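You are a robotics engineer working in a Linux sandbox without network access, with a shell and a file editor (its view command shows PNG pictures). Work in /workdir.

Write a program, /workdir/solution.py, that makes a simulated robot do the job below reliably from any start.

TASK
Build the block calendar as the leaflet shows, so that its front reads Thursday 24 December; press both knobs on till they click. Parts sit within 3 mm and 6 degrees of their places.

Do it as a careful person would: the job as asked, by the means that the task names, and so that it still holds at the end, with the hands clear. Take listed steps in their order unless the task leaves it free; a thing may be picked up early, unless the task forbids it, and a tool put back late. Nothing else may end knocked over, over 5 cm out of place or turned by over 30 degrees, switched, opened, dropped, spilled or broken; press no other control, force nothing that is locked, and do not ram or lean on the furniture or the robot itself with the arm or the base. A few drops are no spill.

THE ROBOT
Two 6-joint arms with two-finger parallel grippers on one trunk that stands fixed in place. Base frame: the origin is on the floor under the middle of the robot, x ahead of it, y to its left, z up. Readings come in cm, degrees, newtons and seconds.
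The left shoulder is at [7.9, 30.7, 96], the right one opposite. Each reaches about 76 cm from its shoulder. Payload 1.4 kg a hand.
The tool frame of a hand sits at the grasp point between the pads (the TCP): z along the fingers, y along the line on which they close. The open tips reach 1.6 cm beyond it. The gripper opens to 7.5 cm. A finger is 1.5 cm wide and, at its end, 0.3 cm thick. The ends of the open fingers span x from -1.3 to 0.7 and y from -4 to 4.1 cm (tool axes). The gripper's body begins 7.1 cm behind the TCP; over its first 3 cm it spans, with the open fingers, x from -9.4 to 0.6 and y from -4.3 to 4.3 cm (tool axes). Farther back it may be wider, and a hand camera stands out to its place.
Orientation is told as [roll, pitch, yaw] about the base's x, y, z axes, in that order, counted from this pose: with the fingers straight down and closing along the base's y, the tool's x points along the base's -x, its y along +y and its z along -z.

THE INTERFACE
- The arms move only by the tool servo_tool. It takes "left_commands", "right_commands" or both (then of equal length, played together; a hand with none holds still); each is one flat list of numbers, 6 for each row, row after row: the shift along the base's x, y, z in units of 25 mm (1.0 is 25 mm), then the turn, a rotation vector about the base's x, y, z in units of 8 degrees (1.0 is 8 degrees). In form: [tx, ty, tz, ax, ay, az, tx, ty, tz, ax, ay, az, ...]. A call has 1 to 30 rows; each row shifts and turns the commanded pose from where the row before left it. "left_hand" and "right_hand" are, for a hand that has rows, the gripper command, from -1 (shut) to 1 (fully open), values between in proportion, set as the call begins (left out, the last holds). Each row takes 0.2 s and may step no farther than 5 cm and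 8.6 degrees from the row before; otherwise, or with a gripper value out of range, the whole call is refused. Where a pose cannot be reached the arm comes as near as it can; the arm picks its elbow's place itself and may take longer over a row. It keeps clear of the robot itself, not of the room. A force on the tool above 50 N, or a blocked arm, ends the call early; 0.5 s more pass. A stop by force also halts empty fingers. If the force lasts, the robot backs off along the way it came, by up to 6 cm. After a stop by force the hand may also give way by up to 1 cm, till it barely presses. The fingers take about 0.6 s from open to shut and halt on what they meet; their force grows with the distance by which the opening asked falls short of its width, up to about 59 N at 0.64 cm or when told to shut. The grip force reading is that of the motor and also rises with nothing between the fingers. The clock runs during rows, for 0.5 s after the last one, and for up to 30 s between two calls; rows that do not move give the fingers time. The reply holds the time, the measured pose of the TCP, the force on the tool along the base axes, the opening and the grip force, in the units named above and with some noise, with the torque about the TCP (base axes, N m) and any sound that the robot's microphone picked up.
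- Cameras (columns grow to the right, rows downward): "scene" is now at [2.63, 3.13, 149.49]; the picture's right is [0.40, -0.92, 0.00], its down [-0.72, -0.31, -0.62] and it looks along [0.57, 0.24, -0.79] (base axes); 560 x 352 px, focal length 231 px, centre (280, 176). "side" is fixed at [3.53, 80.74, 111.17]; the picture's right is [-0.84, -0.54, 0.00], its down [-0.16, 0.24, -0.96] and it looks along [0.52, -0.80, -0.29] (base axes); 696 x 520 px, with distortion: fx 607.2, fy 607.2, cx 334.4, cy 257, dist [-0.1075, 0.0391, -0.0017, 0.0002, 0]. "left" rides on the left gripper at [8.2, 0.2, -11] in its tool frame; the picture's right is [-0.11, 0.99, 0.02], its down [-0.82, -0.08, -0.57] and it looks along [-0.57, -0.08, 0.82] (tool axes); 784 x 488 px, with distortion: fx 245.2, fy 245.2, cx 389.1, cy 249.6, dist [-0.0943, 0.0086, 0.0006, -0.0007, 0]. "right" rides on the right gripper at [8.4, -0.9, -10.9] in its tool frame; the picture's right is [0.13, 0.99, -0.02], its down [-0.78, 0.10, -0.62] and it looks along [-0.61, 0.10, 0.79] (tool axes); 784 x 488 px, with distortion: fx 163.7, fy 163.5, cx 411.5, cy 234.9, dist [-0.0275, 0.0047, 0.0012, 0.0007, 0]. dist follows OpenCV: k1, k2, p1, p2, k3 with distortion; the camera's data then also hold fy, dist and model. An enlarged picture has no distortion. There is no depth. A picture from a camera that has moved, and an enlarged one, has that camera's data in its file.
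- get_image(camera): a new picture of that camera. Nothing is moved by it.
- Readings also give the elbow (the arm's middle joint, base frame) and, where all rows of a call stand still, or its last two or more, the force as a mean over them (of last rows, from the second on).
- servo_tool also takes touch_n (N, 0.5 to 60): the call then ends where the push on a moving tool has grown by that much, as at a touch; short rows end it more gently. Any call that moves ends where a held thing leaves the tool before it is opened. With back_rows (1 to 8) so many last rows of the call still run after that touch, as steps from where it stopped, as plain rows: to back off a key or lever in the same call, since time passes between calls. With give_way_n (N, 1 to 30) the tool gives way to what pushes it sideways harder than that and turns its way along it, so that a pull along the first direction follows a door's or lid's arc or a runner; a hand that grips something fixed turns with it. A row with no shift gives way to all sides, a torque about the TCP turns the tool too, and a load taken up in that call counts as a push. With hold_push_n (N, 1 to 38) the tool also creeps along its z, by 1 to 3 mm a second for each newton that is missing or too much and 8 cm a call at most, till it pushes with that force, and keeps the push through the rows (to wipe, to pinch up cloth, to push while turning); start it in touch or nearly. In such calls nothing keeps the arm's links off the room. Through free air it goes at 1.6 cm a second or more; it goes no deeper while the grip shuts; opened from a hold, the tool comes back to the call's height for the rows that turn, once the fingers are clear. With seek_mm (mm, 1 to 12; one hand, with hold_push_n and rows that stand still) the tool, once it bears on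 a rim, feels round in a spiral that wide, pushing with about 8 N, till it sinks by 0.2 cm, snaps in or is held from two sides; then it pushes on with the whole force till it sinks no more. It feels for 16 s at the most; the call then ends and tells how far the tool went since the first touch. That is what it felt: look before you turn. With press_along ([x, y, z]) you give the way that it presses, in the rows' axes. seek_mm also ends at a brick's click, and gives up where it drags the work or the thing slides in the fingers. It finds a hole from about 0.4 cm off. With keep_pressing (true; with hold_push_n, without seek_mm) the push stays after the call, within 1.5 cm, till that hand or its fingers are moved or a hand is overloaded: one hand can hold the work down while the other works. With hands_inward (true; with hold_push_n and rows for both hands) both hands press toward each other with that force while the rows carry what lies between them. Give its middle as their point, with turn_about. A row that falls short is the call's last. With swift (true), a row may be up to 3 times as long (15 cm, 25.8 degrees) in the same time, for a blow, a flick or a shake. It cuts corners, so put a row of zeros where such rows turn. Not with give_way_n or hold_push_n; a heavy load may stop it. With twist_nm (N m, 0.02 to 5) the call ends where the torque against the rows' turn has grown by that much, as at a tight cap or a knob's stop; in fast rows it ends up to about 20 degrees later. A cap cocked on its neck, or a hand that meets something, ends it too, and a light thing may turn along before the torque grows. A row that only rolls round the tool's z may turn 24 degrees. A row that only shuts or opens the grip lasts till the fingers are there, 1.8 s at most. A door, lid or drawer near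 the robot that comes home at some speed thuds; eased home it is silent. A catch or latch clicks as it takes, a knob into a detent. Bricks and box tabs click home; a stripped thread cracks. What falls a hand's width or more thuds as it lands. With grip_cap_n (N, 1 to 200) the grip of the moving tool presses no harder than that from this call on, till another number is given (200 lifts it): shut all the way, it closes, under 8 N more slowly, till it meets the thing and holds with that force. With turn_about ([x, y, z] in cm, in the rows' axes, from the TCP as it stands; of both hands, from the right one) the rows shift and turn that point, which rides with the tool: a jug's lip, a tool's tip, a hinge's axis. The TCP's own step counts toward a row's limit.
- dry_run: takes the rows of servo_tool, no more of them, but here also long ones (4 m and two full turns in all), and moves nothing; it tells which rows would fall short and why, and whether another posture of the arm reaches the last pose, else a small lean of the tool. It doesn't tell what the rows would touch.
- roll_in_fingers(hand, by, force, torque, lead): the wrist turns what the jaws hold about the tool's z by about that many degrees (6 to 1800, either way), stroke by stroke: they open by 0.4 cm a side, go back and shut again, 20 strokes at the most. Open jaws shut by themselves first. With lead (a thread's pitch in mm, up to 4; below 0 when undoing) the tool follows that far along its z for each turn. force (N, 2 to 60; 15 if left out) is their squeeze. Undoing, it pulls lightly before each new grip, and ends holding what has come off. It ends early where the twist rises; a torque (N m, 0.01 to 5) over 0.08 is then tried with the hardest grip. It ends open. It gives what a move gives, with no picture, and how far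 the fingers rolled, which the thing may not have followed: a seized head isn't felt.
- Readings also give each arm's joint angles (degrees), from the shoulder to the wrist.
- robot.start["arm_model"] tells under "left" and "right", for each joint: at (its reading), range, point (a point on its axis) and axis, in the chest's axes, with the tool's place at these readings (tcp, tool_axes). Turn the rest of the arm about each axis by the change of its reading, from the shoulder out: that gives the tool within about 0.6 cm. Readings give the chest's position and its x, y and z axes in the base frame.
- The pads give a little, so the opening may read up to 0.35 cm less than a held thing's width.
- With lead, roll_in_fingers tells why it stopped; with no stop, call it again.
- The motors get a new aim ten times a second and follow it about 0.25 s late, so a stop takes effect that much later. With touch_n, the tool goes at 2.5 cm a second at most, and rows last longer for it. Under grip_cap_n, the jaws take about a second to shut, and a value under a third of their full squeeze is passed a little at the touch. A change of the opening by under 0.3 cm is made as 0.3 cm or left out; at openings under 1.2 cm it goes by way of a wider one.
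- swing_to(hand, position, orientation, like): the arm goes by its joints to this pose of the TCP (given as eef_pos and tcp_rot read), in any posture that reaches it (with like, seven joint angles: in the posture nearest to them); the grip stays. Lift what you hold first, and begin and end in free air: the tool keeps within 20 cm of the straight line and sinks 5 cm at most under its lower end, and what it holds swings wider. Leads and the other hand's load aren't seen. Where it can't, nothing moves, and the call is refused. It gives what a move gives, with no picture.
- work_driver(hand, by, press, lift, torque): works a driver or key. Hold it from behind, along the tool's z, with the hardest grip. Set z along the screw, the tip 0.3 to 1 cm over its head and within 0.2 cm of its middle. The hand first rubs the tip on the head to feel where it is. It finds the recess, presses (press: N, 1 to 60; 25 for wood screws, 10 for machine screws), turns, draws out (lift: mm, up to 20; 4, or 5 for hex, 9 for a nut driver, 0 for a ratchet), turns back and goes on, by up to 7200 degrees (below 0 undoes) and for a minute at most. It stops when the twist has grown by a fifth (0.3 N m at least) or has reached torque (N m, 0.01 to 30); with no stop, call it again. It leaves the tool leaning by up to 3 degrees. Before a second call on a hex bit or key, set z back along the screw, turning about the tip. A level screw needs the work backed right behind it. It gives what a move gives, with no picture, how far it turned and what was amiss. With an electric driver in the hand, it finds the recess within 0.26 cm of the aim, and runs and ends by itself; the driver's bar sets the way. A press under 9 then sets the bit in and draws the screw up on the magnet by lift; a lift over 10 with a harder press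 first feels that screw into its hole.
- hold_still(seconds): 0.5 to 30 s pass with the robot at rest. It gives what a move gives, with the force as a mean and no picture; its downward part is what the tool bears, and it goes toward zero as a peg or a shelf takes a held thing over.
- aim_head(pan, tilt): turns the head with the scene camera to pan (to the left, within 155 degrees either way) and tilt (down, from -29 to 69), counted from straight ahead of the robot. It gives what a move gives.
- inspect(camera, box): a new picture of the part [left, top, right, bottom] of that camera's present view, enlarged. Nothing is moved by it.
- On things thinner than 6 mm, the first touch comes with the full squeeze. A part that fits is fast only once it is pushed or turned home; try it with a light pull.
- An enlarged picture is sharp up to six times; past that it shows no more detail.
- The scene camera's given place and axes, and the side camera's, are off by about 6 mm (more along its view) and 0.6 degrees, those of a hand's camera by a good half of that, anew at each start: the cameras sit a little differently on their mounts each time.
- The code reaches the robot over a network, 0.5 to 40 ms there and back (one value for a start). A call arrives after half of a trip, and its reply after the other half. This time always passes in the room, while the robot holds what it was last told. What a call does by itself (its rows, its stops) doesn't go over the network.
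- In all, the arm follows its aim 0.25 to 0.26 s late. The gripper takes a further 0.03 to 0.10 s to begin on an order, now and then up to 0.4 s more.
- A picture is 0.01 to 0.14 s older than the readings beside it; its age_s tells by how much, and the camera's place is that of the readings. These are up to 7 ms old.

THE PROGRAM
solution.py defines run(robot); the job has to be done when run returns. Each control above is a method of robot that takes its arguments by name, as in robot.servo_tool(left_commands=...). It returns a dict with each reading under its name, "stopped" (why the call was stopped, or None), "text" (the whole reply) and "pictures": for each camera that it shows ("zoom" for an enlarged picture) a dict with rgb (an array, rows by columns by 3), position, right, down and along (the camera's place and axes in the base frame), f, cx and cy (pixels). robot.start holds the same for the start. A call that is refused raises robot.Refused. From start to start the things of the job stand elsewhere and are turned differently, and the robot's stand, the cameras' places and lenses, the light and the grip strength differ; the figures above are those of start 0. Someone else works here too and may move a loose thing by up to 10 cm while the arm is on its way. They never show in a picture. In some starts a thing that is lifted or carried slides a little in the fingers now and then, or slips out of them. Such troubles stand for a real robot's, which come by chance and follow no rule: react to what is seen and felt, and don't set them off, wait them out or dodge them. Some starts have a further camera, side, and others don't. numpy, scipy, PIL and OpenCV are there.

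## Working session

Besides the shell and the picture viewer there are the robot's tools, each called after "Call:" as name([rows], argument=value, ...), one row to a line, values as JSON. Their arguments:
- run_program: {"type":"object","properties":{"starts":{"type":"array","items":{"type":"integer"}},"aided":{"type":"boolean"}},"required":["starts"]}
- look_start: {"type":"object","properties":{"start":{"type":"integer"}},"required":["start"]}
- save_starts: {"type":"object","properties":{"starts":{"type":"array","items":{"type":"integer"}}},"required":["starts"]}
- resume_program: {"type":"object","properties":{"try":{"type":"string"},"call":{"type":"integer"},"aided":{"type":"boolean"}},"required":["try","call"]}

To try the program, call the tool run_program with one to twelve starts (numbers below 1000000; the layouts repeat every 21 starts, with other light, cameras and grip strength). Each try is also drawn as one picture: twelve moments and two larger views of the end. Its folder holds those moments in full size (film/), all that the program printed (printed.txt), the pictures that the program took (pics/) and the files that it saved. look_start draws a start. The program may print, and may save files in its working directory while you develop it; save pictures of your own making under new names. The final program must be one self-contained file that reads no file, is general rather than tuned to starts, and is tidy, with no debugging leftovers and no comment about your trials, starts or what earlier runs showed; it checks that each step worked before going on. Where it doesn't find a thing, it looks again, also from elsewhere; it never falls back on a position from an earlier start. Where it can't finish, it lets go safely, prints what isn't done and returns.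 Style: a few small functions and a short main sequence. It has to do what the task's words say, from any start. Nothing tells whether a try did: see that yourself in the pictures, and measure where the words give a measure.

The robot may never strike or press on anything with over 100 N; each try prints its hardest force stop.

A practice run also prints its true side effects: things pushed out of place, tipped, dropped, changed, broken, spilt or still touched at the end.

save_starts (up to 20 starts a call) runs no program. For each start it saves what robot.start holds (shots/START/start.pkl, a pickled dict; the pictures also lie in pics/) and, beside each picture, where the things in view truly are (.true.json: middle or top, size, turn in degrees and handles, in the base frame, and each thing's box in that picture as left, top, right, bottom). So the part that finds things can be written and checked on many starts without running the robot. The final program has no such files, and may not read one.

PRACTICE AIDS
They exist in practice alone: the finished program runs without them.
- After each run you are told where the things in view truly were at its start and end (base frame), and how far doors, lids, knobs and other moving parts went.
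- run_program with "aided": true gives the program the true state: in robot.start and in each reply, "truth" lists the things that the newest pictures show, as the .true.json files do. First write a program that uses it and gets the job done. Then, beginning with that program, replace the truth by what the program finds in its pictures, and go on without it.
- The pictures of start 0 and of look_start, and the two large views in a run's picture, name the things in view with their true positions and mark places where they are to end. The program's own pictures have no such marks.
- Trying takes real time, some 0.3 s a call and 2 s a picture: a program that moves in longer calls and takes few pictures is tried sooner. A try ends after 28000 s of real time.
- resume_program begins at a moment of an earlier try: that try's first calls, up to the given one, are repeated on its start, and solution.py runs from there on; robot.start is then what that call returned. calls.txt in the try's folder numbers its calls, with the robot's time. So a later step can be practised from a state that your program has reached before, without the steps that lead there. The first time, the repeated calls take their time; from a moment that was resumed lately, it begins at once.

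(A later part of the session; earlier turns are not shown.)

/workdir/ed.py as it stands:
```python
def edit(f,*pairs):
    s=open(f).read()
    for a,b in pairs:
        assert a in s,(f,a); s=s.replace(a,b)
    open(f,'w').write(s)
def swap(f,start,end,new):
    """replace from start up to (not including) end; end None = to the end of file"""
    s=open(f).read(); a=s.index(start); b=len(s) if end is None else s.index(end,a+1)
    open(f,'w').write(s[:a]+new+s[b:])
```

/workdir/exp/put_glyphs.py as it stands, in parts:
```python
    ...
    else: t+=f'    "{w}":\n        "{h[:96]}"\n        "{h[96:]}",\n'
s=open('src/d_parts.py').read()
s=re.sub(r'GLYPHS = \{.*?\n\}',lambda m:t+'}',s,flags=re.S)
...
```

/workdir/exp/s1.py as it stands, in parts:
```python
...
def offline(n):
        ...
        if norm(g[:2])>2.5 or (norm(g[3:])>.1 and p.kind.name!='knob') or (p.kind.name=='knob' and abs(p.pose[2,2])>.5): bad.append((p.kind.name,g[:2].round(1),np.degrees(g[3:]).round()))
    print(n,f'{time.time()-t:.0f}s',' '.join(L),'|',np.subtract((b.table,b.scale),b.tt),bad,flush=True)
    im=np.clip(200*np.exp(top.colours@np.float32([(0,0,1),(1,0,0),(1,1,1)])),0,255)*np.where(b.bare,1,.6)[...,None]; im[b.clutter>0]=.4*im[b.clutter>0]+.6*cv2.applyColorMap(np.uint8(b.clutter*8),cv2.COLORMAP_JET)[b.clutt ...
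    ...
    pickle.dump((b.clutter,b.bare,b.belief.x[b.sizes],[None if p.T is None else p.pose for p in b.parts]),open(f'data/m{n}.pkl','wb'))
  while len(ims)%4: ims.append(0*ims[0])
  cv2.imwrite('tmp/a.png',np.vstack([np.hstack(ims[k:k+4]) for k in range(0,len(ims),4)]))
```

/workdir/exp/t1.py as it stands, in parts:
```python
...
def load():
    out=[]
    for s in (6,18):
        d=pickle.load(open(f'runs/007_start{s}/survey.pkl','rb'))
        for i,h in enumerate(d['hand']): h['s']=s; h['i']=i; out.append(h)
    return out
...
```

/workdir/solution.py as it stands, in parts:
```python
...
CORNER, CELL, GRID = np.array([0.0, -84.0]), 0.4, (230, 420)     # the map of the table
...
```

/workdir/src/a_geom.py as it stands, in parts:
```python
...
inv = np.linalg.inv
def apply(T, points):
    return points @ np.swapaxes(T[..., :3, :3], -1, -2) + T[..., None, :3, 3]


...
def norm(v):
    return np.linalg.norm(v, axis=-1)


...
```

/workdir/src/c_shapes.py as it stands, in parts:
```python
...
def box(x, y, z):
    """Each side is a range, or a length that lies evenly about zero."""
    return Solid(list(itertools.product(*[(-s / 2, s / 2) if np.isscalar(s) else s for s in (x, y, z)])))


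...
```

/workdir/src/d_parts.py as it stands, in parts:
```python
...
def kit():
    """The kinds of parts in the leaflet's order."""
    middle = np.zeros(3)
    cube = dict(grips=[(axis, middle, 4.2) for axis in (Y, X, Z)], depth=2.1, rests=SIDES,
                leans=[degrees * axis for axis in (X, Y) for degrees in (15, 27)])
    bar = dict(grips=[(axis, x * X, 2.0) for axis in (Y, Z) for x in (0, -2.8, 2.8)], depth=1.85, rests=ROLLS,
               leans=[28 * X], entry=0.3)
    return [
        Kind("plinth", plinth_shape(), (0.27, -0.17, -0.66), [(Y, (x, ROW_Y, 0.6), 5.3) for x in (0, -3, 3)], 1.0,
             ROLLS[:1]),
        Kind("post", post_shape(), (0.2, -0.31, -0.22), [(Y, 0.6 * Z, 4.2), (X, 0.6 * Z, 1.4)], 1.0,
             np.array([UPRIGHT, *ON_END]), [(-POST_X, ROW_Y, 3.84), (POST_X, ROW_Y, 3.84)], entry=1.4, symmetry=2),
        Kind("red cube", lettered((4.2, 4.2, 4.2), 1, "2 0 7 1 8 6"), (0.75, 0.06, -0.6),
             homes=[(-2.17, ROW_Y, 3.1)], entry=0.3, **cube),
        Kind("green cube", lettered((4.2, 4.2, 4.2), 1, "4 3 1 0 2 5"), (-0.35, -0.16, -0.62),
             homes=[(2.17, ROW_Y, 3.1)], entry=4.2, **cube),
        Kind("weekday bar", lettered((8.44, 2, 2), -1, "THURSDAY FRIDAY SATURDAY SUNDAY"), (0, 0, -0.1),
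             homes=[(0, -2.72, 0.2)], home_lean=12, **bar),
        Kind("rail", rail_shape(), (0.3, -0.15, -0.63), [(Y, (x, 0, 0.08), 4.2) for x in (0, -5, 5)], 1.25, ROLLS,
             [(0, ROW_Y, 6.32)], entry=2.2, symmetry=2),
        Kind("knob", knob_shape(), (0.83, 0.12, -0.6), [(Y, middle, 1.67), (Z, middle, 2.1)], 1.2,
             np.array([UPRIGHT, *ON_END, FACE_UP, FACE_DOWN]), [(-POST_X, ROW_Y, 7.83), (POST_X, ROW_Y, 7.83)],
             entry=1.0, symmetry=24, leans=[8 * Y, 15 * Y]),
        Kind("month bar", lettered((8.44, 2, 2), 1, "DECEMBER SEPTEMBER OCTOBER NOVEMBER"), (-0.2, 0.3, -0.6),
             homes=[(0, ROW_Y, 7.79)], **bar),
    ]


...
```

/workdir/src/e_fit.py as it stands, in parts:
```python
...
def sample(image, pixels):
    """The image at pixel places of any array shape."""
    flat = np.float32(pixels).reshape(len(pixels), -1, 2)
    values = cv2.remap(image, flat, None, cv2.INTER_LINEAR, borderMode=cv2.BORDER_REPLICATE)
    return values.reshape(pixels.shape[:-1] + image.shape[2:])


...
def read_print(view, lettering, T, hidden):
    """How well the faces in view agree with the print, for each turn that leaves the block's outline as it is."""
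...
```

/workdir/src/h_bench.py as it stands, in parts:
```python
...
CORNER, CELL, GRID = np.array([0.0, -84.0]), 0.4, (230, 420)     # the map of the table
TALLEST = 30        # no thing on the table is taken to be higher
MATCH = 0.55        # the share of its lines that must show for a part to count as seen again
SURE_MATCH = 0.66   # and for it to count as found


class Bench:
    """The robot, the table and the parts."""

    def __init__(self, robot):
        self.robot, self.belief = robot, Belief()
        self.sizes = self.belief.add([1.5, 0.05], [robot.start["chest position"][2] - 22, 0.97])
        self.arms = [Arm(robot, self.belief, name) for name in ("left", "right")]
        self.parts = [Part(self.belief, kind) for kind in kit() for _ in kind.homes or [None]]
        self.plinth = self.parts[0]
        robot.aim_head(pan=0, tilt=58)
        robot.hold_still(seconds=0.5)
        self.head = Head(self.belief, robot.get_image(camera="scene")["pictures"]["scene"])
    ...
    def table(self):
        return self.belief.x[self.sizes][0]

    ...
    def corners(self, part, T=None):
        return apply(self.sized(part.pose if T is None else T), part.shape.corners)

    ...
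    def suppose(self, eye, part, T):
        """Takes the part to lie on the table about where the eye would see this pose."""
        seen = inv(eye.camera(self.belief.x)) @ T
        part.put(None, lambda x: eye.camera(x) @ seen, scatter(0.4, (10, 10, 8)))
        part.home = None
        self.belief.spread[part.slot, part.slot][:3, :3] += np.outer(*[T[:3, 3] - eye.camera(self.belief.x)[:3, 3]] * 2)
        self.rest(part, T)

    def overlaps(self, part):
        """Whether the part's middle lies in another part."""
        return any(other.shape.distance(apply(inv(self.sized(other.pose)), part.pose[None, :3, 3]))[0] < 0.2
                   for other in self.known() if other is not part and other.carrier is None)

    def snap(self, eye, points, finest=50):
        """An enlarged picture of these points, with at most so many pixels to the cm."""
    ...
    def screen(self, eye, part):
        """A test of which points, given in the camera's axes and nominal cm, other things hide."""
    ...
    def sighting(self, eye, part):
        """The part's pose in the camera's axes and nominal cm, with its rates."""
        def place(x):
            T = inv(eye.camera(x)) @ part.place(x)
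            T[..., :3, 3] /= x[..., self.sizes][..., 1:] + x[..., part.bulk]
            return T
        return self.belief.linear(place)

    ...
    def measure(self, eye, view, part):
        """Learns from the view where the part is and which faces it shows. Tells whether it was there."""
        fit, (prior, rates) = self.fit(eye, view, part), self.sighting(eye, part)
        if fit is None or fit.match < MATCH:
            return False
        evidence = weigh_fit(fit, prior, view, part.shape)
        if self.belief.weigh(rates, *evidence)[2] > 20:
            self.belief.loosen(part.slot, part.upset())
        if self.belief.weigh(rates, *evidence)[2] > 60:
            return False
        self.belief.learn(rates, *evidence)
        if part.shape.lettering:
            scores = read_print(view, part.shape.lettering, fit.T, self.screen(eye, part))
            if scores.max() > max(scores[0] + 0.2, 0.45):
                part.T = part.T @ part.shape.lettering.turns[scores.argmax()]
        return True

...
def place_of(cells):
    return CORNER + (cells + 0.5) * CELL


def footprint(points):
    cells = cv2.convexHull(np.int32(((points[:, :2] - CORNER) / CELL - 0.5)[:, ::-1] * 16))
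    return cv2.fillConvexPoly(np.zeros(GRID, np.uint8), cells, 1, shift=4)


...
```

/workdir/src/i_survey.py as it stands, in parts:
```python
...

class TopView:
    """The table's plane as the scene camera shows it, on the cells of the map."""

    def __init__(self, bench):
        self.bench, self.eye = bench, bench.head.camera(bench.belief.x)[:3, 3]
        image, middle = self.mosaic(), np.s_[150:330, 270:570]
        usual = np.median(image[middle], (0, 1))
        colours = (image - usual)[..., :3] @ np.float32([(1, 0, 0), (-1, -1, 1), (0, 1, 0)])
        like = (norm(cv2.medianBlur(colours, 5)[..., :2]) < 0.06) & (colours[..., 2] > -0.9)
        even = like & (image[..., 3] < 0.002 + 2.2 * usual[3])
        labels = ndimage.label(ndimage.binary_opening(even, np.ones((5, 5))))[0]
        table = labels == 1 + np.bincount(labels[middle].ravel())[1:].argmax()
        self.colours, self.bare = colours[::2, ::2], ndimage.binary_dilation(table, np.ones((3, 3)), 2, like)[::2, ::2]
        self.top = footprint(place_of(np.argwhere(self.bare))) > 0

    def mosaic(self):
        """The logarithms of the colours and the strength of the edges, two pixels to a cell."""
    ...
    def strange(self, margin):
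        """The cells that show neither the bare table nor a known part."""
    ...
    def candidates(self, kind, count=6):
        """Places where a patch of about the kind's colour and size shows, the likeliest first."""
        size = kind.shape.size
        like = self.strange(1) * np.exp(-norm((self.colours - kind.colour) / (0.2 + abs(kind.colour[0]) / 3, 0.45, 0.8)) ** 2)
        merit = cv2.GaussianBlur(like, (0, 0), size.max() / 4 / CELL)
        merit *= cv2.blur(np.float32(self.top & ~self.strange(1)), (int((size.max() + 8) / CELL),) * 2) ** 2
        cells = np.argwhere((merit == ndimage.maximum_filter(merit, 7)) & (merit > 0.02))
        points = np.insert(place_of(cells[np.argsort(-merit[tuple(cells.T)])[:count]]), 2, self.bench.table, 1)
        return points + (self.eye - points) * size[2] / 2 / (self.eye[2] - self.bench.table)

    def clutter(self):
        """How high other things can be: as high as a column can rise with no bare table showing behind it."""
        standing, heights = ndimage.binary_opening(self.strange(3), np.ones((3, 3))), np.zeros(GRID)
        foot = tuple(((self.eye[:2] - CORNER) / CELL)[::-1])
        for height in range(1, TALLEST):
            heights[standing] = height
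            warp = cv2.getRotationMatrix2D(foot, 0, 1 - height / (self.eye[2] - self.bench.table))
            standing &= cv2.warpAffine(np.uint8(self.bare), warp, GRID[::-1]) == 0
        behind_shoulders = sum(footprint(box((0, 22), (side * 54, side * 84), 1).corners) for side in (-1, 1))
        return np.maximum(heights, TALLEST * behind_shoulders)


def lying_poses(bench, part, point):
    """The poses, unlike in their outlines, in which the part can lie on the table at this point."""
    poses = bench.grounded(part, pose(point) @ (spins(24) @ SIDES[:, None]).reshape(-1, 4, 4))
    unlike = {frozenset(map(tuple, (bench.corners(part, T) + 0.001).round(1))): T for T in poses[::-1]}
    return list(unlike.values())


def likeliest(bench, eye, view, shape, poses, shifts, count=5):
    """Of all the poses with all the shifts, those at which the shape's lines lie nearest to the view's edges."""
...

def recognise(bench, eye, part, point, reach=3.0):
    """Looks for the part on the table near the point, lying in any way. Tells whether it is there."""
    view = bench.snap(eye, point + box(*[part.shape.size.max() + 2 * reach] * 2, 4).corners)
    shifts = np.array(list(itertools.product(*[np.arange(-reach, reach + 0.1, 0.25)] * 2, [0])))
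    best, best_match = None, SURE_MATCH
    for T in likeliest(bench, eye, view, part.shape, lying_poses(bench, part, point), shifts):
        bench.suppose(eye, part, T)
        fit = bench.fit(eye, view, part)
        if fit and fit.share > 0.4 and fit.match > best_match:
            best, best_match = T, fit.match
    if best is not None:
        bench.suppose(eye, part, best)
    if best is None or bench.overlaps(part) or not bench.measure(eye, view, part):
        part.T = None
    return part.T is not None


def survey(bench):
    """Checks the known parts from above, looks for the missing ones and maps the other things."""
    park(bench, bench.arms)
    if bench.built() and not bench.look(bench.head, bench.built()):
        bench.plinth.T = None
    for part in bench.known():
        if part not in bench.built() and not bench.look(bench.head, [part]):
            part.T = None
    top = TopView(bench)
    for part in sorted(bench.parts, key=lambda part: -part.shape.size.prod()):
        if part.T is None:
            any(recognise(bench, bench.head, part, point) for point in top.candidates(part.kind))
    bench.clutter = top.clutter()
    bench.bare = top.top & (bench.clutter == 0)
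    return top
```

```bash
cd /workdir && python3 - <<'E'
from ed import *
swap('src/i_survey.py','def recognise','def survey','''def colour_seen(view, shape, T):
    """The colour within the shape's outline, against that of the table, which fills most of the view."""
    inside = np.random.default_rng(0).dirichlet(np.full(len(shape.solids[0].corners), 3 / len(shape.solids[0].corners)), 200)
    pixels = view.pixels(apply(T, inside @ shape.solids[0].corners))
    colours = np.median(sample(view.smooth, pixels), 0), np.median(view.smooth[::6, ::6], (0, 1))
    return np.log((colours[0] + 8) / (colours[1] + 8)) @ OPPONENTS


def recognise(bench, eye, part, points, reach=3.0):
    """Looks for the part near each of the points, lying on the table in any way. Tells whether it was found."""
    shifts = np.array(list(itertools.product(*[np.arange(-reach, reach + 0.1, 0.25)] * 2, [0])))
    finds = []
    for point in points:
        view = bench.snap(eye, point + box(*[part.shape.size.max() + 2 * reach] * 2, 4).corners)
        for T in likeliest(bench, eye, view, part.shape, lying_poses(bench, part, point), shifts):
            bench.suppose(eye, part, T)
            fit = bench.fit(eye, view, part)
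            if fit and fit.share > 0.4 and not bench.overlaps(part):
                match = fit.match - 0.3 * max(0.5 - likeness(colour_seen(view, part.shape, fit.T), part.kind), 0)
                lines = part.shape.lines(inv(fit.T)[:3, 3])[2].sum() * fit.share
                finds += [(match * lines ** 0.3, match, T, view)] * int(match > SURE_MATCH)
        if any(find[1] > 0.88 for find in finds):
            break
    if finds:
        _, _, T, view = max(finds, key=lambda find: find[0])
        bench.suppose(eye, part, T)
    if not finds or not bench.measure(eye, view, part):
        part.T = None
    return part.T is not None


''')
edit('src/i_survey.py',("any(recognise(bench, bench.head, part, point) for point in top.candidates(part.kind))","recognise(bench, bench.head, part, top.candidates(part.kind))"),
("class TopView:",'''OPPONENTS = np.float32([(1, 0, 0), (-1, -1, 1), (0, 1, 0)])     # from red, green, blue to redder, bluer, brighter


def likeness(colours, kind):
    return np.exp(-norm((colours - kind.colour) / (0.2 + abs(kind.colour[0]) / 3, 0.45, 0.8)) ** 2)


class TopView:'''),
("[..., :3] @ np.float32([(1, 0, 0), (-1, -1, 1), (0, 1, 0)])","[..., :3] @ OPPONENTS"),
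("np.exp(-norm((self.colours - kind.colour) / (0.2 + abs(kind.colour[0]) / 3, 0.45, 0.8)) ** 2)","likeness(self.colours, kind)"))
edit('src/h_bench.py',("SURE_MATCH = 0.66","SURE_MATCH = 0.73"))
edit('exp/s1.py',("""    print(n,f'{time""","""        v=b.snap(b.head,b.corners(p)); C[p.kind.name].append(colour_seen(v,p.shape,b.sighting(b.head,p)[0]))
        if p.shape.lettering: sc=np.sort(read_print(v,p.shape.lettering,b.fit(b.head,v,p).T,b.screen(b.head,p))); P[p.kind.name].append((sc[-1],sc[-1]-sc[-2]))
    print(n,f'{time"""),("  ims=[]\n","  ims=[]; C=collections.defaultdict(list); P=collections.defaultdict(list)\n"),
("  while len(ims)%4","  for k,v in C.items(): print(k,np.median(v,0),np.min(v,0),np.max(v,0),*([np.min(P[k],0),np.median(P[k],0)] if k in P else []))\n  while len(ims)%4"))
E
rm -f tmp/*.png; python3 exp/s1.py | cut -c1-250
```

```text
0 10s pl92 ra90 re97 gr90 po91 po94 we89 mo94 kn93 kn92 | [-0.22  0.  ] []
1 13s pl95 ra96 re93 gr96 po98 po98 we94 mo!94 kn92 kn97 | [ 1.39 -0.03] [('post', array([-0.6, -0.5]), array([  0.,  -0., -29.])), ('weekday bar', array([-12.7,  45.3]), array([ 0., -0., 53.])), 'month bar missing']
2 6s pl96 ra97 re91 gr94 po93 po89 we90 mo97 kn96 kn95 | [ 0.27 -0.02] []
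3 8s pl85 ra95 re96 gr93 po93 po93 we88 mo94 kn91 kn92 | [-0.19 -0.01] [('knob', array([ -1., -25.]), array([ -0.,  -0., 142.]))]
4 12s pl86 ra97 re93 gr92 po93 po91 we94 mo83 kn96 kn94 | [-0.26  0.  ] [('weekday bar', array([ 0.7, 53.2]), array([  0.,  -0., 148.])), ('month bar', array([16.8,  2.2]), array([42., 86., 60.]))]
5 4s pl92 ra98 re96 gr93 po88 po94 we89 mo97 kn95 kn93 | [-0.2  -0.01] []
6 4s pl94 ra94 re97 gr94 po93 po95 we92 mo98 kn97 kn86 | [-0.14 -0.01] []
7 8s pl91 ra92 re93 gr94 po95 po87 we93 mo91 kn94 kn98 | [-0.31 -0.  ] []
8 7s pl88 ra95 re99 gr97 po95 po92 we86 mo86 kn97 kn97 | [ 0.37 -0.02] []
9 5s pl92 ra97 re93 gr95 po94 po91 we89 mo89 kn90 kn95 | [ 0.83 -0.03] []
10 7s pl89 ra96 re92 gr87 po92 po92 we93 mo96 kn96 kn98 | [-0.45  0.02] []
11 8s pl91 ra95 re92 gr94 po90 po87 we90 mo90 kn95 kn95 | [-0.07  0.  ] []
12 6s pl89 ra93 re95 gr93 po91 po92 we97 mo87 kn89 kn90 | [-0.4  -0.01] [('weekday bar', array([ 4.7, 50.6]), array([ -0.,  -0., -19.])), ('month bar', array([ -6.1, -51. ]), array([-118.,   -6., -117.]))]
13 8s pl91 ra97 re92 gr89 po89 po88 we89 mo90 kn93 kn93 | [ 1.67 -0.02] []
14 8s pl94 ra96 re95 gr89 po91 po87 we94 mo99 kn95 kn86 | [-0.48  0.01] []
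15 8s pl89 ra96 re95 gr91 po95 po86 we92 mo93 kn92 kn91 | [ 0.85 -0.02] []
16 5s pl94 ra93 re94 gr88 po93 po89 we91 mo92 kn90 kn96 | [ 0.85 -0.01] []
17 5s pl93 ra98 re92 gr95 po92 po91 we91 mo95 kn93 kn97 | [ 1. -0.] []
18 6s pl94 ra95 re91 gr93 po89 po89 we88 mo97 kn95 kn98 | [ 0.14 -0.01] [('knob', array([10.5, 28.4]), array([ -0.,   0., 167.]))]
19 4s pl89 ra95 re96 gr94 po92 po92 we96 mo97 kn96 kn97 | [ 0.08 -0.  ] []
plinth [ 0.27 -0.15 -0.9 ] [ 0.18 -0.4  -1.06] [ 0.35 -0.01 -0.67]
post [ 0.2  -0.29 -0.4 ] [ 0.11 -0.58 -0.67] [ 0.26 -0.13 -0.2 ]
red cube [ 0.93  0.14 -1.09] [ 0.76 -0.2  -1.37] [ 1.22  0.43 -0.97] [1.75 0.36] [1.92 0.4 ]
green cube [-0.49 -0.22 -0.57] [-0.69 -0.35 -0.8 ] [-0.39 -0.01 -0.35] [1.6  0.48] [2.05 0.78]
weekday bar [-0.03  0.01  0.02] [-0.15 -0.08 -0.81] [0.06 0.44 0.25] [-0.37  0.  ] [1.52 0.87]
rail [ 0.29 -0.12 -0.92] [ 0.23 -0.42 -1.05] [ 0.4   0.01 -0.71]
knob [ 0.86  0.14 -1.1 ] [ 0.03 -0.24 -1.38] [ 1.3   0.62 -0.14]
month bar [-0.18  0.33 -0.71] [-0.32 -0.01 -1.04] [0.03 0.46 0.19] [-0.25  0.01] [1.26 0.45]
```

View /workdir/tmp/a.png

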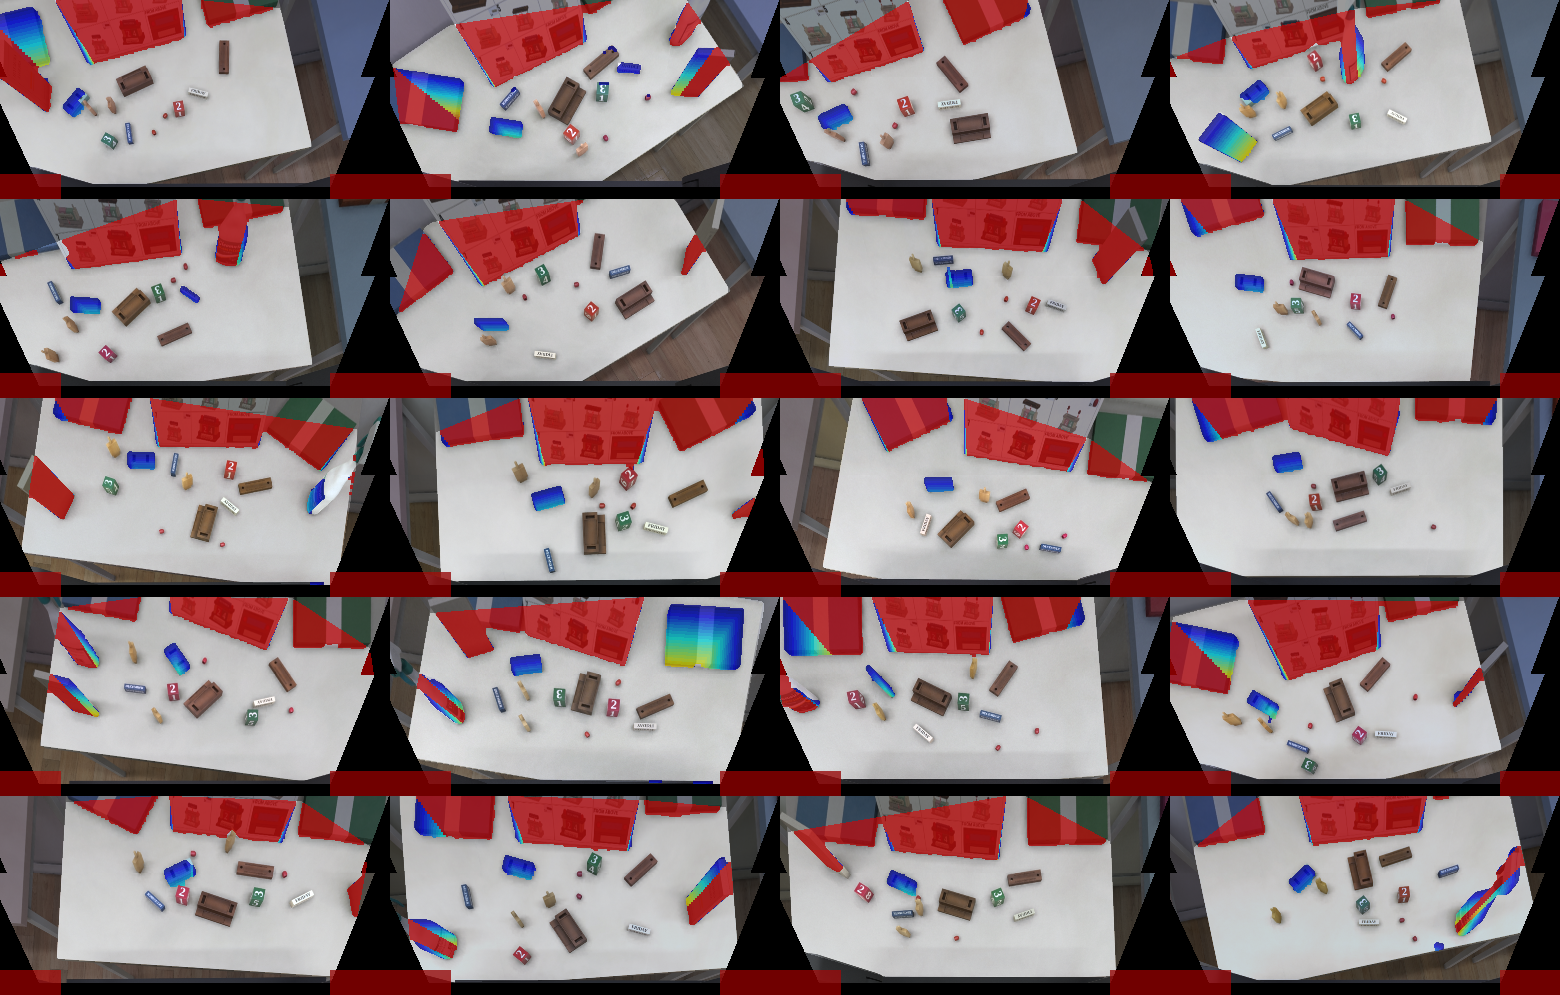

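```bash
cd /workdir && python3 - <<'E'
from ed import *
edit('src/d_parts.py',("(0.27, -0.17, -0.66)","(0.27, -0.17, -0.9)"),("(0.2, -0.31, -0.22)","(0.2, -0.31, -0.4)"),("(0.75, 0.06, -0.6)","(0.95, 0.14, -1.1)"),
("(-0.35, -0.16, -0.62)","(-0.5, -0.2, -0.6)"),("(0.3, -0.15, -0.63)","(0.3, -0.15, -0.9)"),("(0.83, 0.12, -0.6)","(0.9, 0.14, -1.1)"),("(-0.2, 0.3, -0.6)","(-0.2, 0.33, -0.7)"))
edit('src/i_survey.py',("""            if fit and fit.share > 0.4 and not bench.overlaps(part):
                match = fit.match - 0.3 * max(0.5 - likeness(colour_seen(view, part.shape, fit.T), part.kind), 0)
                lines = part.shape.lines(inv(fit.T)[:3, 3])[2].sum() * fit.share
                finds += [(match * lines ** 0.3, match, T, view)] * int(match > SURE_MATCH)
""","""            if fit and convincing(bench, eye, view, part, fit):
                lines = part.shape.lines(inv(fit.T)[:3, 3])[2].sum() * fit.share
                finds.append((fit.match * lines ** 0.3, fit.match, T, view))
"""),
("def recognise(",'''def convincing(bench, eye, view, part, fit):
    """Whether the lines, the colour and the print all speak for the part."""
    lettering = part.shape.lettering
    return (fit.share > 0.4 and fit.match > SURE_MATCH and not bench.overlaps(part)
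            and likeness(colour_seen(view, part.shape, fit.T), part.kind) > 0.08
            and (not lettering or read_print(view, lettering, fit.T, bench.screen(eye, part)).max() > LEGIBLE))


def recognise('''),
("""        standing, heights = ndimage.binary_opening(self.strange(3), np.ones((3, 3))), np.zeros(GRID)
""","""        standing, heights = ndimage.binary_opening(self.strange(3), np.ones((3, 3))), np.zeros(GRID)
        doubtful = self.doubtful(standing)
"""),
("""        behind_shoulders = sum(footprint(box((0, 22), (side * 54, side * 84), 1).corners) for side in (-1, 1))
        return np.maximum(heights, TALLEST * behind_shoulders)
""",'''        return np.maximum(heights, TALLEST * doubtful)

    def doubtful(self, standing):
        """Where a tall thing might not show: behind the shoulders, round pale things and beyond the bare table."""
        cells = sum(footprint(box((0, 22), (side * 54, side * 84), 1).corners) for side in (-1, 1)) > 0
        labels, count = ndimage.label(ndimage.binary_closing(standing, iterations=4))
        for thing in (labels == k + 1 for k in range(count)):
            if thing.sum() * CELL ** 2 > 35:
                cells |= ndimage.binary_dilation(thing, iterations=20) & ~self.top
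                if np.mean(norm(self.colours[thing, :2]) < 0.12) > 0.3:
                    cells |= ndimage.binary_dilation(thing, iterations=3)
        return cells
'''))
edit('src/h_bench.py',("max(scores[0] + 0.2, 0.45)","max(scores[0] + 0.2, LEGIBLE)"),("\n\n\nclass Bench","\nLEGIBLE = 0.5       # how well a print must agree to count as read\n\n\nclass Bench"))
E
rm -f tmp/*.png; python3 exp/s1.py | cut -c1-200 | grep -v "\[\]$"
```

```text
3 8s pl85 ra95 re96 gr93 po93 po93 we88 mo94 kn91 kn92 | [-0.19 -0.01] [('knob', array([ -1., -25.]), array([ -0.,  -0., 142.]))]
18 5s pl94 ra95 re91 gr93 po89 po89 we88 mo97 kn95 kn98 | [ 0.14 -0.01] [('knob', array([ 23.9, -30.4]), array([ -0.,   0., -58.]))]
plinth [ 0.27 -0.15 -0.9 ] [ 0.18 -0.4  -1.06] [ 0.35 -0.01 -0.67]
post [ 0.2 -0.3 -0.4] [ 0.12 -0.58 -0.67] [ 0.26 -0.13 -0.2 ]
red cube [ 0.93  0.14 -1.09] [ 0.76 -0.2  -1.37] [ 1.21  0.44 -0.97] [1.75 0.36] [1.92 0.4 ]
green cube [-0.48 -0.22 -0.57] [-0.68 -0.35 -0.8 ] [-0.39 -0.01 -0.35] [1.6  0.48] [2.05 0.78]
weekday bar [-0.01  0.    0.04] [-0.09 -0.09 -0.27] [0.06 0.07 0.25] [0.9  0.56] [1.58 0.92]
rail [ 0.28 -0.12 -0.92] [ 0.23 -0.42 -1.05] [ 0.4   0.01 -0.71]
knob [ 0.89  0.14 -1.1 ] [ 0.68 -0.25 -1.38] [ 1.3   0.62 -0.79]
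month bar [-0.18  0.34 -0.72] [-0.32  0.2  -1.04] [-0.08  0.47 -0.5 ] [0.81 0.31] [1.44 0.45]
```

View /workdir/tmp/a.png

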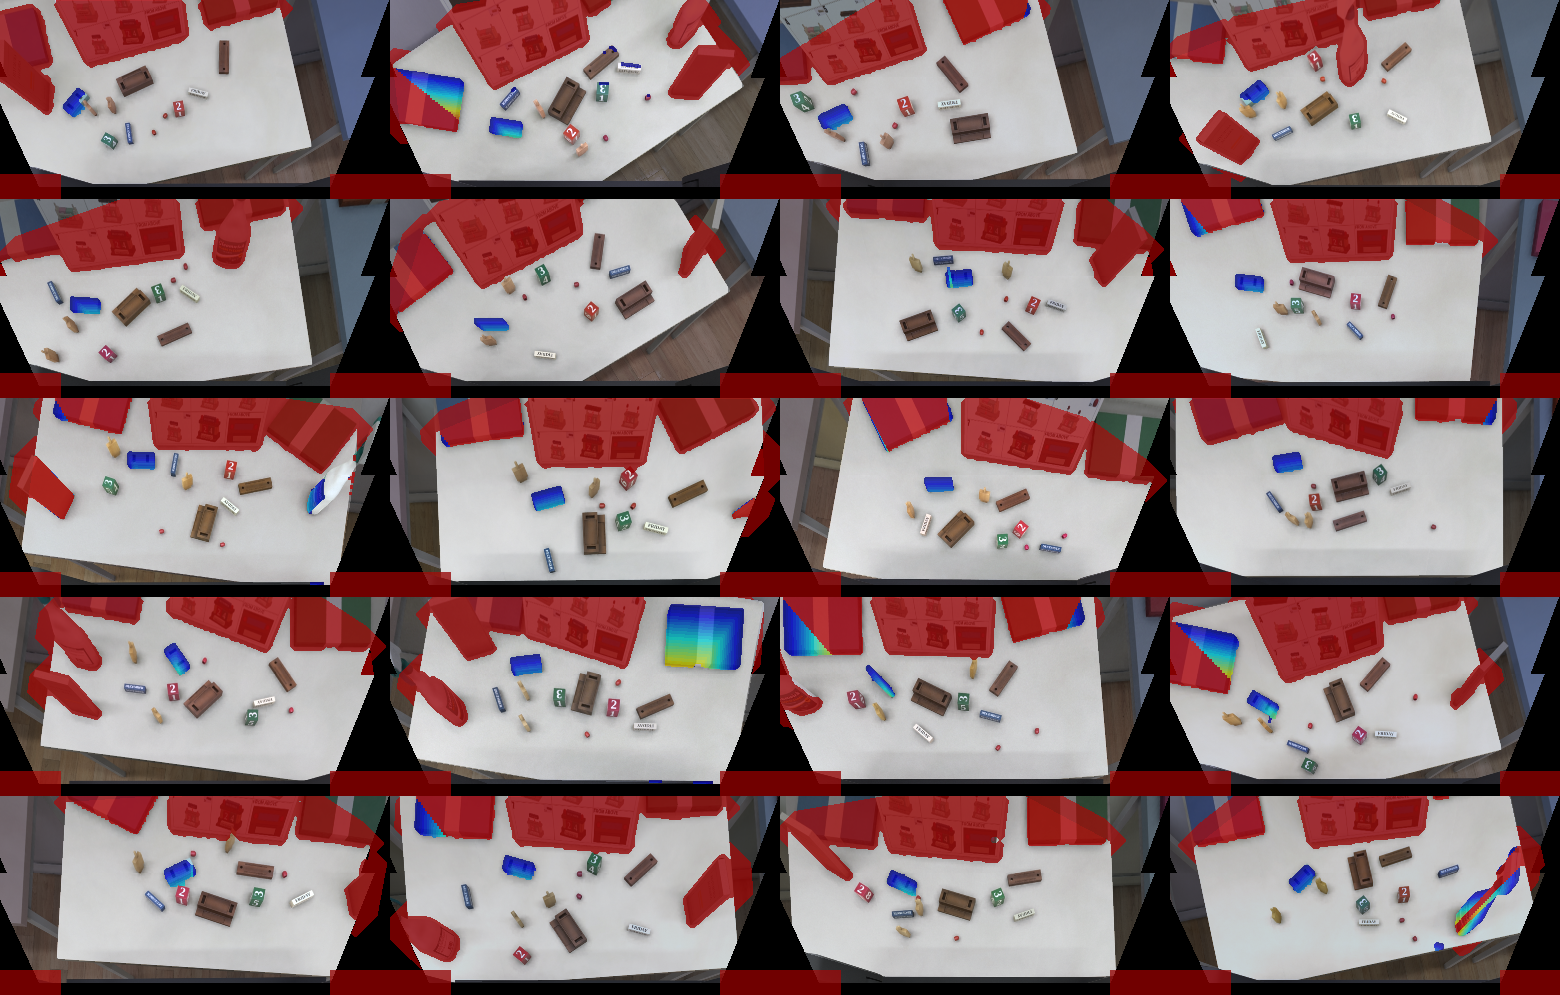

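```bash
cd /workdir && cat > exp/s2.py <<'E'
__name__='x'; exec(open('/workdir/exp/s1.py').read())
rows=[]
for n,sl in ((8,np.s_[380:170:-1,230:40:-1]),(19,np.s_[360:150:-1,270:80:-1])):
    b=offline(n); t=TopView(b); im=t.mosaic(); u=np.median(im[150:330,270:570],(0,1)); c=cv2.medianBlur((im-u)[...,:3]@OPPONENTS,5)
    g=lambda a:np.dstack([a]*3)
    rows.append(np.hstack([np.clip(a[sl],0,255) for a in (np.exp(im[...,2::-1]),g(norm(c[...,:2])*2500),g(128+400*c[...,2]),g(im[...,3]/(0.002+2.2*u[3])*128),g(255.*np.kron(t.bare,np.ones((2,2)))))]))
cv2.imwrite('tmp/a.png',cv2.resize(np.uint8(np.vstack(rows)),None,fx=1.4,fy=1.4))
E
rm -f tmp/*.png; python3 exp/s2.py
```

```text
(no output)
```

View /workdir/tmp/a.png

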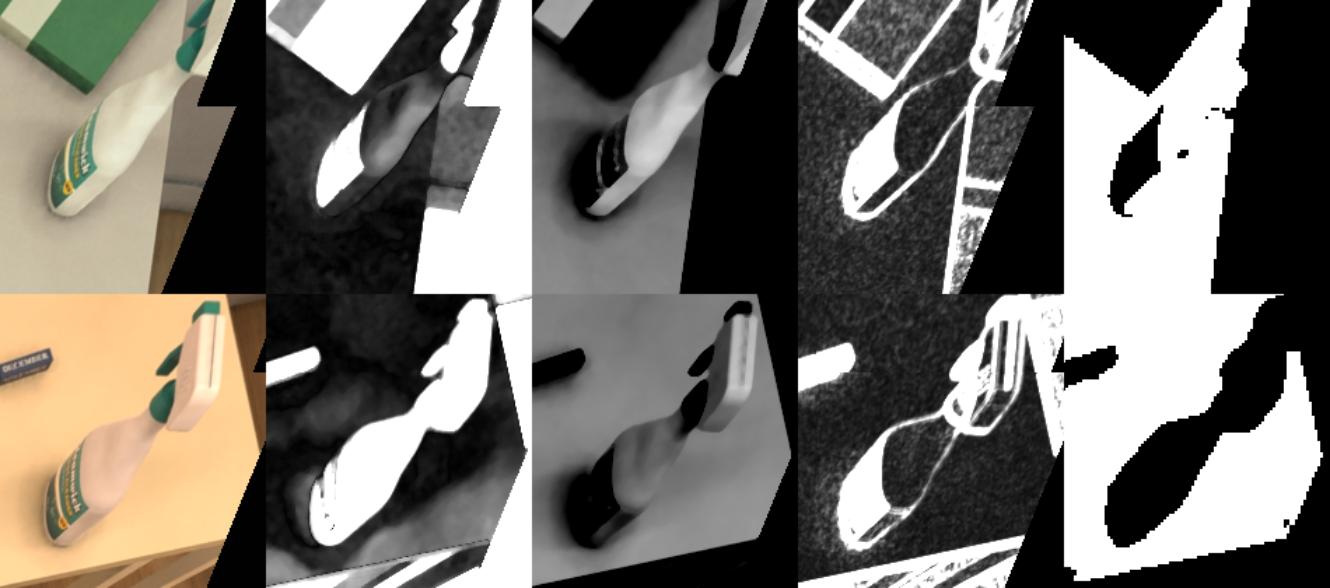

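```bash
cd /workdir && python3 - <<'E'
from ed import *
swap('src/i_survey.py','    def clutter(self)','def lying_poses','''    def clutter(self):
        """How high other things can be: as high as a column can rise with no bare table showing behind it.
        Tall things may overhang and reach past the bare table, and the shoulders may hide some."""
        standing, heights = ndimage.binary_opening(self.strange(3), np.ones((3, 3))), np.zeros(GRID)
        things, foot = ndimage.label(standing)[0], tuple(((self.eye[:2] - CORNER) / CELL)[::-1])
        for height in range(1, TALLEST):
            heights[standing] = height
            warp = cv2.getRotationMatrix2D(foot, 0, 1 - height / (self.eye[2] - self.bench.table))
            standing &= cv2.warpAffine(np.uint8(self.bare), warp, GRID[::-1]) == 0
        tall = ndimage.binary_dilation(np.isin(things, things[heights > 13]), iterations=2)
        tall |= ndimage.binary_dilation(tall, iterations=20) & ~self.top
        for side in (-1, 1):
            tall |= footprint(box((0, 22), (side * 54, side * 84), 1).corners) > 0
        return np.maximum(heights, TALLEST * tall)


''')
edit('src/i_survey.py',("[..., :2]) < 0.06)","[..., :2]) < 0.08)"),("np.ones((5, 5))))[0]","np.ones((11, 11))))[0]"),
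("""        self.colours, self.bare =""","""        table = ndimage.binary_dilation(table, None, 20, ndimage.binary_opening(even, np.ones((3, 3))))
        self.colours, self.bare ="""),
("""        merit *= cv2.blur(np.float32(self.top & ~self.strange(1)), (int((size.max() + 8) / CELL),) * 2) ** 2
""","""        merit *= cv2.blur(np.float32(self.top & ~self.strange(1)), (int((size.max() + 8) / CELL),) * 2) - 0.42
"""),("(merit > 0.02)","(merit > 0.01)"),
("""    top = TopView(bench)
    for part in sorted(bench.parts, key=lambda part: -part.shape.size.prod()):
        if part.T is None:
            recognise(bench, bench.head, part, top.candidates(part.kind))
""","""    top = TopView(bench)
    missing = sorted((part for part in bench.parts if part.T is None), key=lambda part: -part.shape.size.prod())
    if any([recognise(bench, bench.head, part, top.candidates(part.kind)) for part in missing]):
        top = TopView(bench)
"""))
E
rm -f tmp/*.png; python3 exp/s1.py | cut -c1-200 | grep -v "\[\]$" | head -n -8
```

```text
1 13s pl95 ra96 re93 gr96 po98 po97 we94 mo94 kn92 kn97 | [ 1.33 -0.03] [('post', array([-0.6, -0.6]), array([  0.,  -0., -32.]))]
3 9s pl85 ra95 re96 gr93 po93 po93 we88 mo94 kn91 kn92 | [-0.19 -0.01] [('knob', array([ -1., -25.]), array([ -0.,  -0., 142.]))]
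9 14s pl79 ra96 re92 gr93 po88 po84 we86 mo79 kn91 kn97 | [ 1.32 -0.05] [('plinth', array([-1.8,  0.6]), array([-180.,   -7.,    0.]))]
18 5s pl94 ra95 re91 gr93 po89 po90 we88 mo97 kn95 kn!98 | [ 0.14 -0.01] ['knob missing']
```

View /workdir/tmp/a.png

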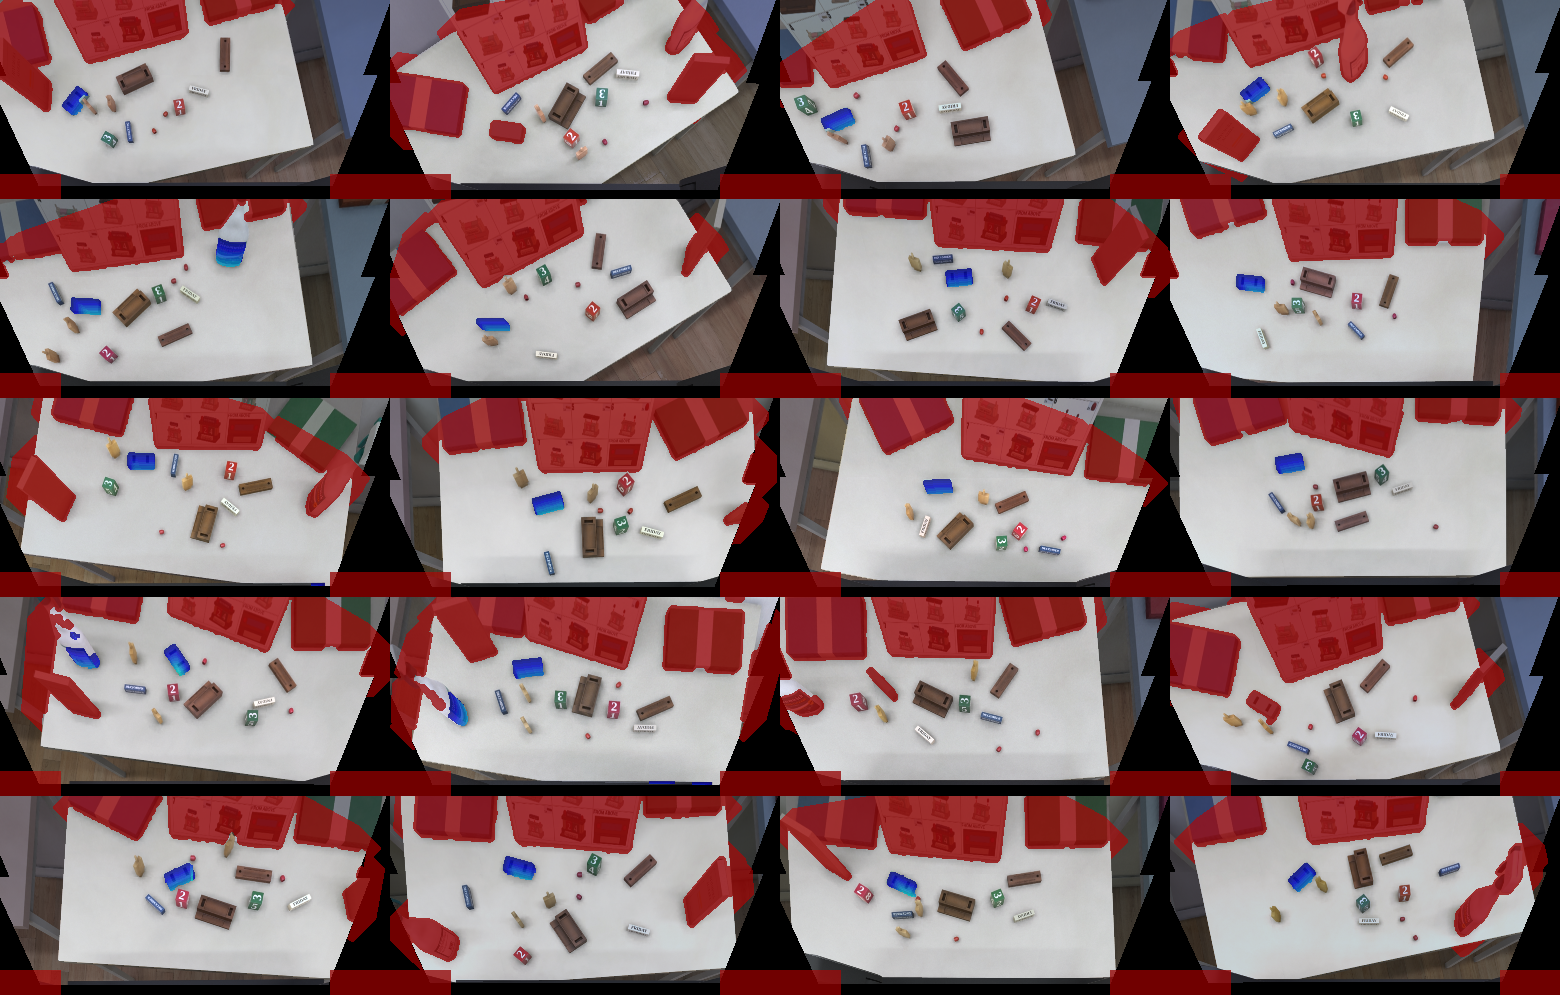

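```bash
cd /workdir && python3 - <<'E'
from ed import *
edit('src/i_survey.py',("[..., :2]) < 0.08)","[..., :2]) < 0.065)"),("SIDES[:, None]","part.kind.rests[:, None]"),
("""        merit *= cv2.blur(np.float32(self.top & ~self.strange(1)), (int((size.max() + 8) / CELL),) * 2) - 0.42
        cells = np.argwhere((merit == ndimage.maximum_filter(merit, 7)) & (merit > 0.01))
""","""        merit *= merit == ndimage.maximum_filter(merit, 7)
        merit *= cv2.blur(np.float32(self.top & ~self.strange(1)), (int((size.max() + 8) / CELL),) * 2) - 0.42
        cells = np.argwhere(merit > 0.01)
"""))
E
cat > exp/s3.py <<'E'
exec(open('/workdir/exp/s1.py').read().split("if __name__")[0])
for n in range(20):
    b=offline(n); cl,ba,sz,Ts=pickle.load(open(f'data/m{n}.pkl','rb')); b.belief.x[b.sizes]=sz
    for p,T in zip(b.parts,Ts): p.T=T
    t=TopView(b); L,c=ndimage.label(ndimage.binary_opening(t.strange(3),np.ones((3,3)))); o=[]
    for k in range(1,c+1):
        m=L==k; xy=place_of(np.argwhere(m)); c_=t.colours[m]
        if m.sum()*.16>8 and xy[:,0].min()<66: o.append(f"A{m.sum()*.16:.0f} {np.median(c_,0)} m{np.mean(norm((c_[:,:2]-(-.25,0))/(.15,.2))<1):.2f}")
    print(n,' | '.join(o))
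E
python3 exp/s3.py | cut -c1-230
```

```text
0 A64 [-0.24  0.07 -0.14] m0.92 | A583 [-0.01  0.07 -0.55] m0.00
1 A85 [-0.2   0.11 -0.12] m0.95 | A546 [-0.29  0.42 -0.35] m0.00 | A255 [ 0.06  0.01 -0.46] m0.00 | A1046 [0.   0.08 0.09] m0.02
2 A89 [-0.18  0.04 -0.08] m0.93 | A719 [-0.04  0.02 -0.01] m0.01 | A53 [-0.23  0.27 -0.63] m0.00
3 A248 [ 0.03 -0.07 -0.34] m0.00 | A65 [-0.26  0.02 -0.02] m0.95 | A788 [-0.02  0.03  0.04] m0.02 | A24 [-0.08  0.12 -5.11] m0.00
4 A79 [-0.24 -0.02 -0.16] m0.94 | A18 [-0.14  0.1  -5.26] m1.00 | A853 [-0.03  0.04 -0.17] m0.02 | A460 [-0.19 -0.03 -0.59] m0.13
5 A62 [-0.18 -0.05 -0.26] m0.94 | A300 [-0.25  0.38 -0.54] m0.00 | A1094 [-0.    0.03 -0.06] m0.01 | A75 [ 0.04 -0.09 -0.34] m0.00
6 A74 [-0.23  0.09 -0.31] m0.90 | A399 [ 0.01 -0.02 -0.59] m0.02 | A25 [-0.01  0.24 -5.48] m0.00
7 A74 [-0.24  0.04 -0.05] m0.94 | A64 [-0.17  0.23 -5.33] m0.00
8 A22 [-0.03  0.05 -1.1 ] m0.00 | A249 [ 0.04 -0.18 -0.3 ] m0.00 | A154 [-0.04 -0.    0.07] m0.12 | A48 [-0.42 -0.26 -0.65] m0.03 | A76 [-0.23 -0.05 -0.12] m0.90
9 A37 [-0.01 -0.13 -0.23] m0.00 | A89 [-0.27 -0.04 -0.21] m0.94 | A34 [-0.05  0.11 -5.22] m0.00 | A1684 [-0.05 -0.02 -0.07] m0.03
10 A65 [-0.17  0.   -0.09] m0.92 | A172 [-0.42 -0.22 -0.36] m0.05 | A857 [0.02 0.06 0.1 ] m0.01
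11 A82 [-0.21  0.09 -0.2 ] m0.90
12 A163 [ 0.04 -0.07 -0.41] m0.00 | A31 [-0.    0.14 -5.19] m0.00 | A73 [-0.16  0.08 -0.05] m0.91 | A188 [ 0.02  0.06 -0.07] m0.03
13 A10 [-0.01  0.12 -1.19] m0.00 | A161 [-0.01  0.07 -0.03] m0.13 | A84 [-0.01  0.05 -0.34] m0.00 | A90 [-0.19  0.04 -0.11] m0.94 | A733 [-0.35 -0.21 -0.44] m0.06 | A1329 [-0.01  0.05 -0.29] m0.01
14 A100 [-0.18  0.01 -0.39] m0.36 | A44 [-0.18  0.01 -0.17] m0.81 | A64 [-0.06  0.09 -5.23] m0.00
15 A78 [-0.21  0.08 -0.13] m0.88 | A57 [ 0.04  0.01 -0.54] m0.00 | A659 [-0.33  0.39 -0.49] m0.00 | A1431 [-0.    0.1  -0.18] m0.01
16 A72 [ 0.05 -0.08 -0.52] m0.00 | A88 [-0.2   0.07  0.  ] m0.90
17 A210 [-0.04  0.09 -0.11] m0.06 | A272 [-0.01 -0.01 -0.48] m0.00 | A89 [-0.22  0.05 -0.24] m0.90
18 A75 [-0.21 -0.05 -0.2 ] m0.90 | A1287 [-0.01 -0.02 -0.21] m0.03
19 A320 [-0.03  0.15 -0.13] m0.10 | A73 [-0.24  0.09 -0.28] m0.89
```

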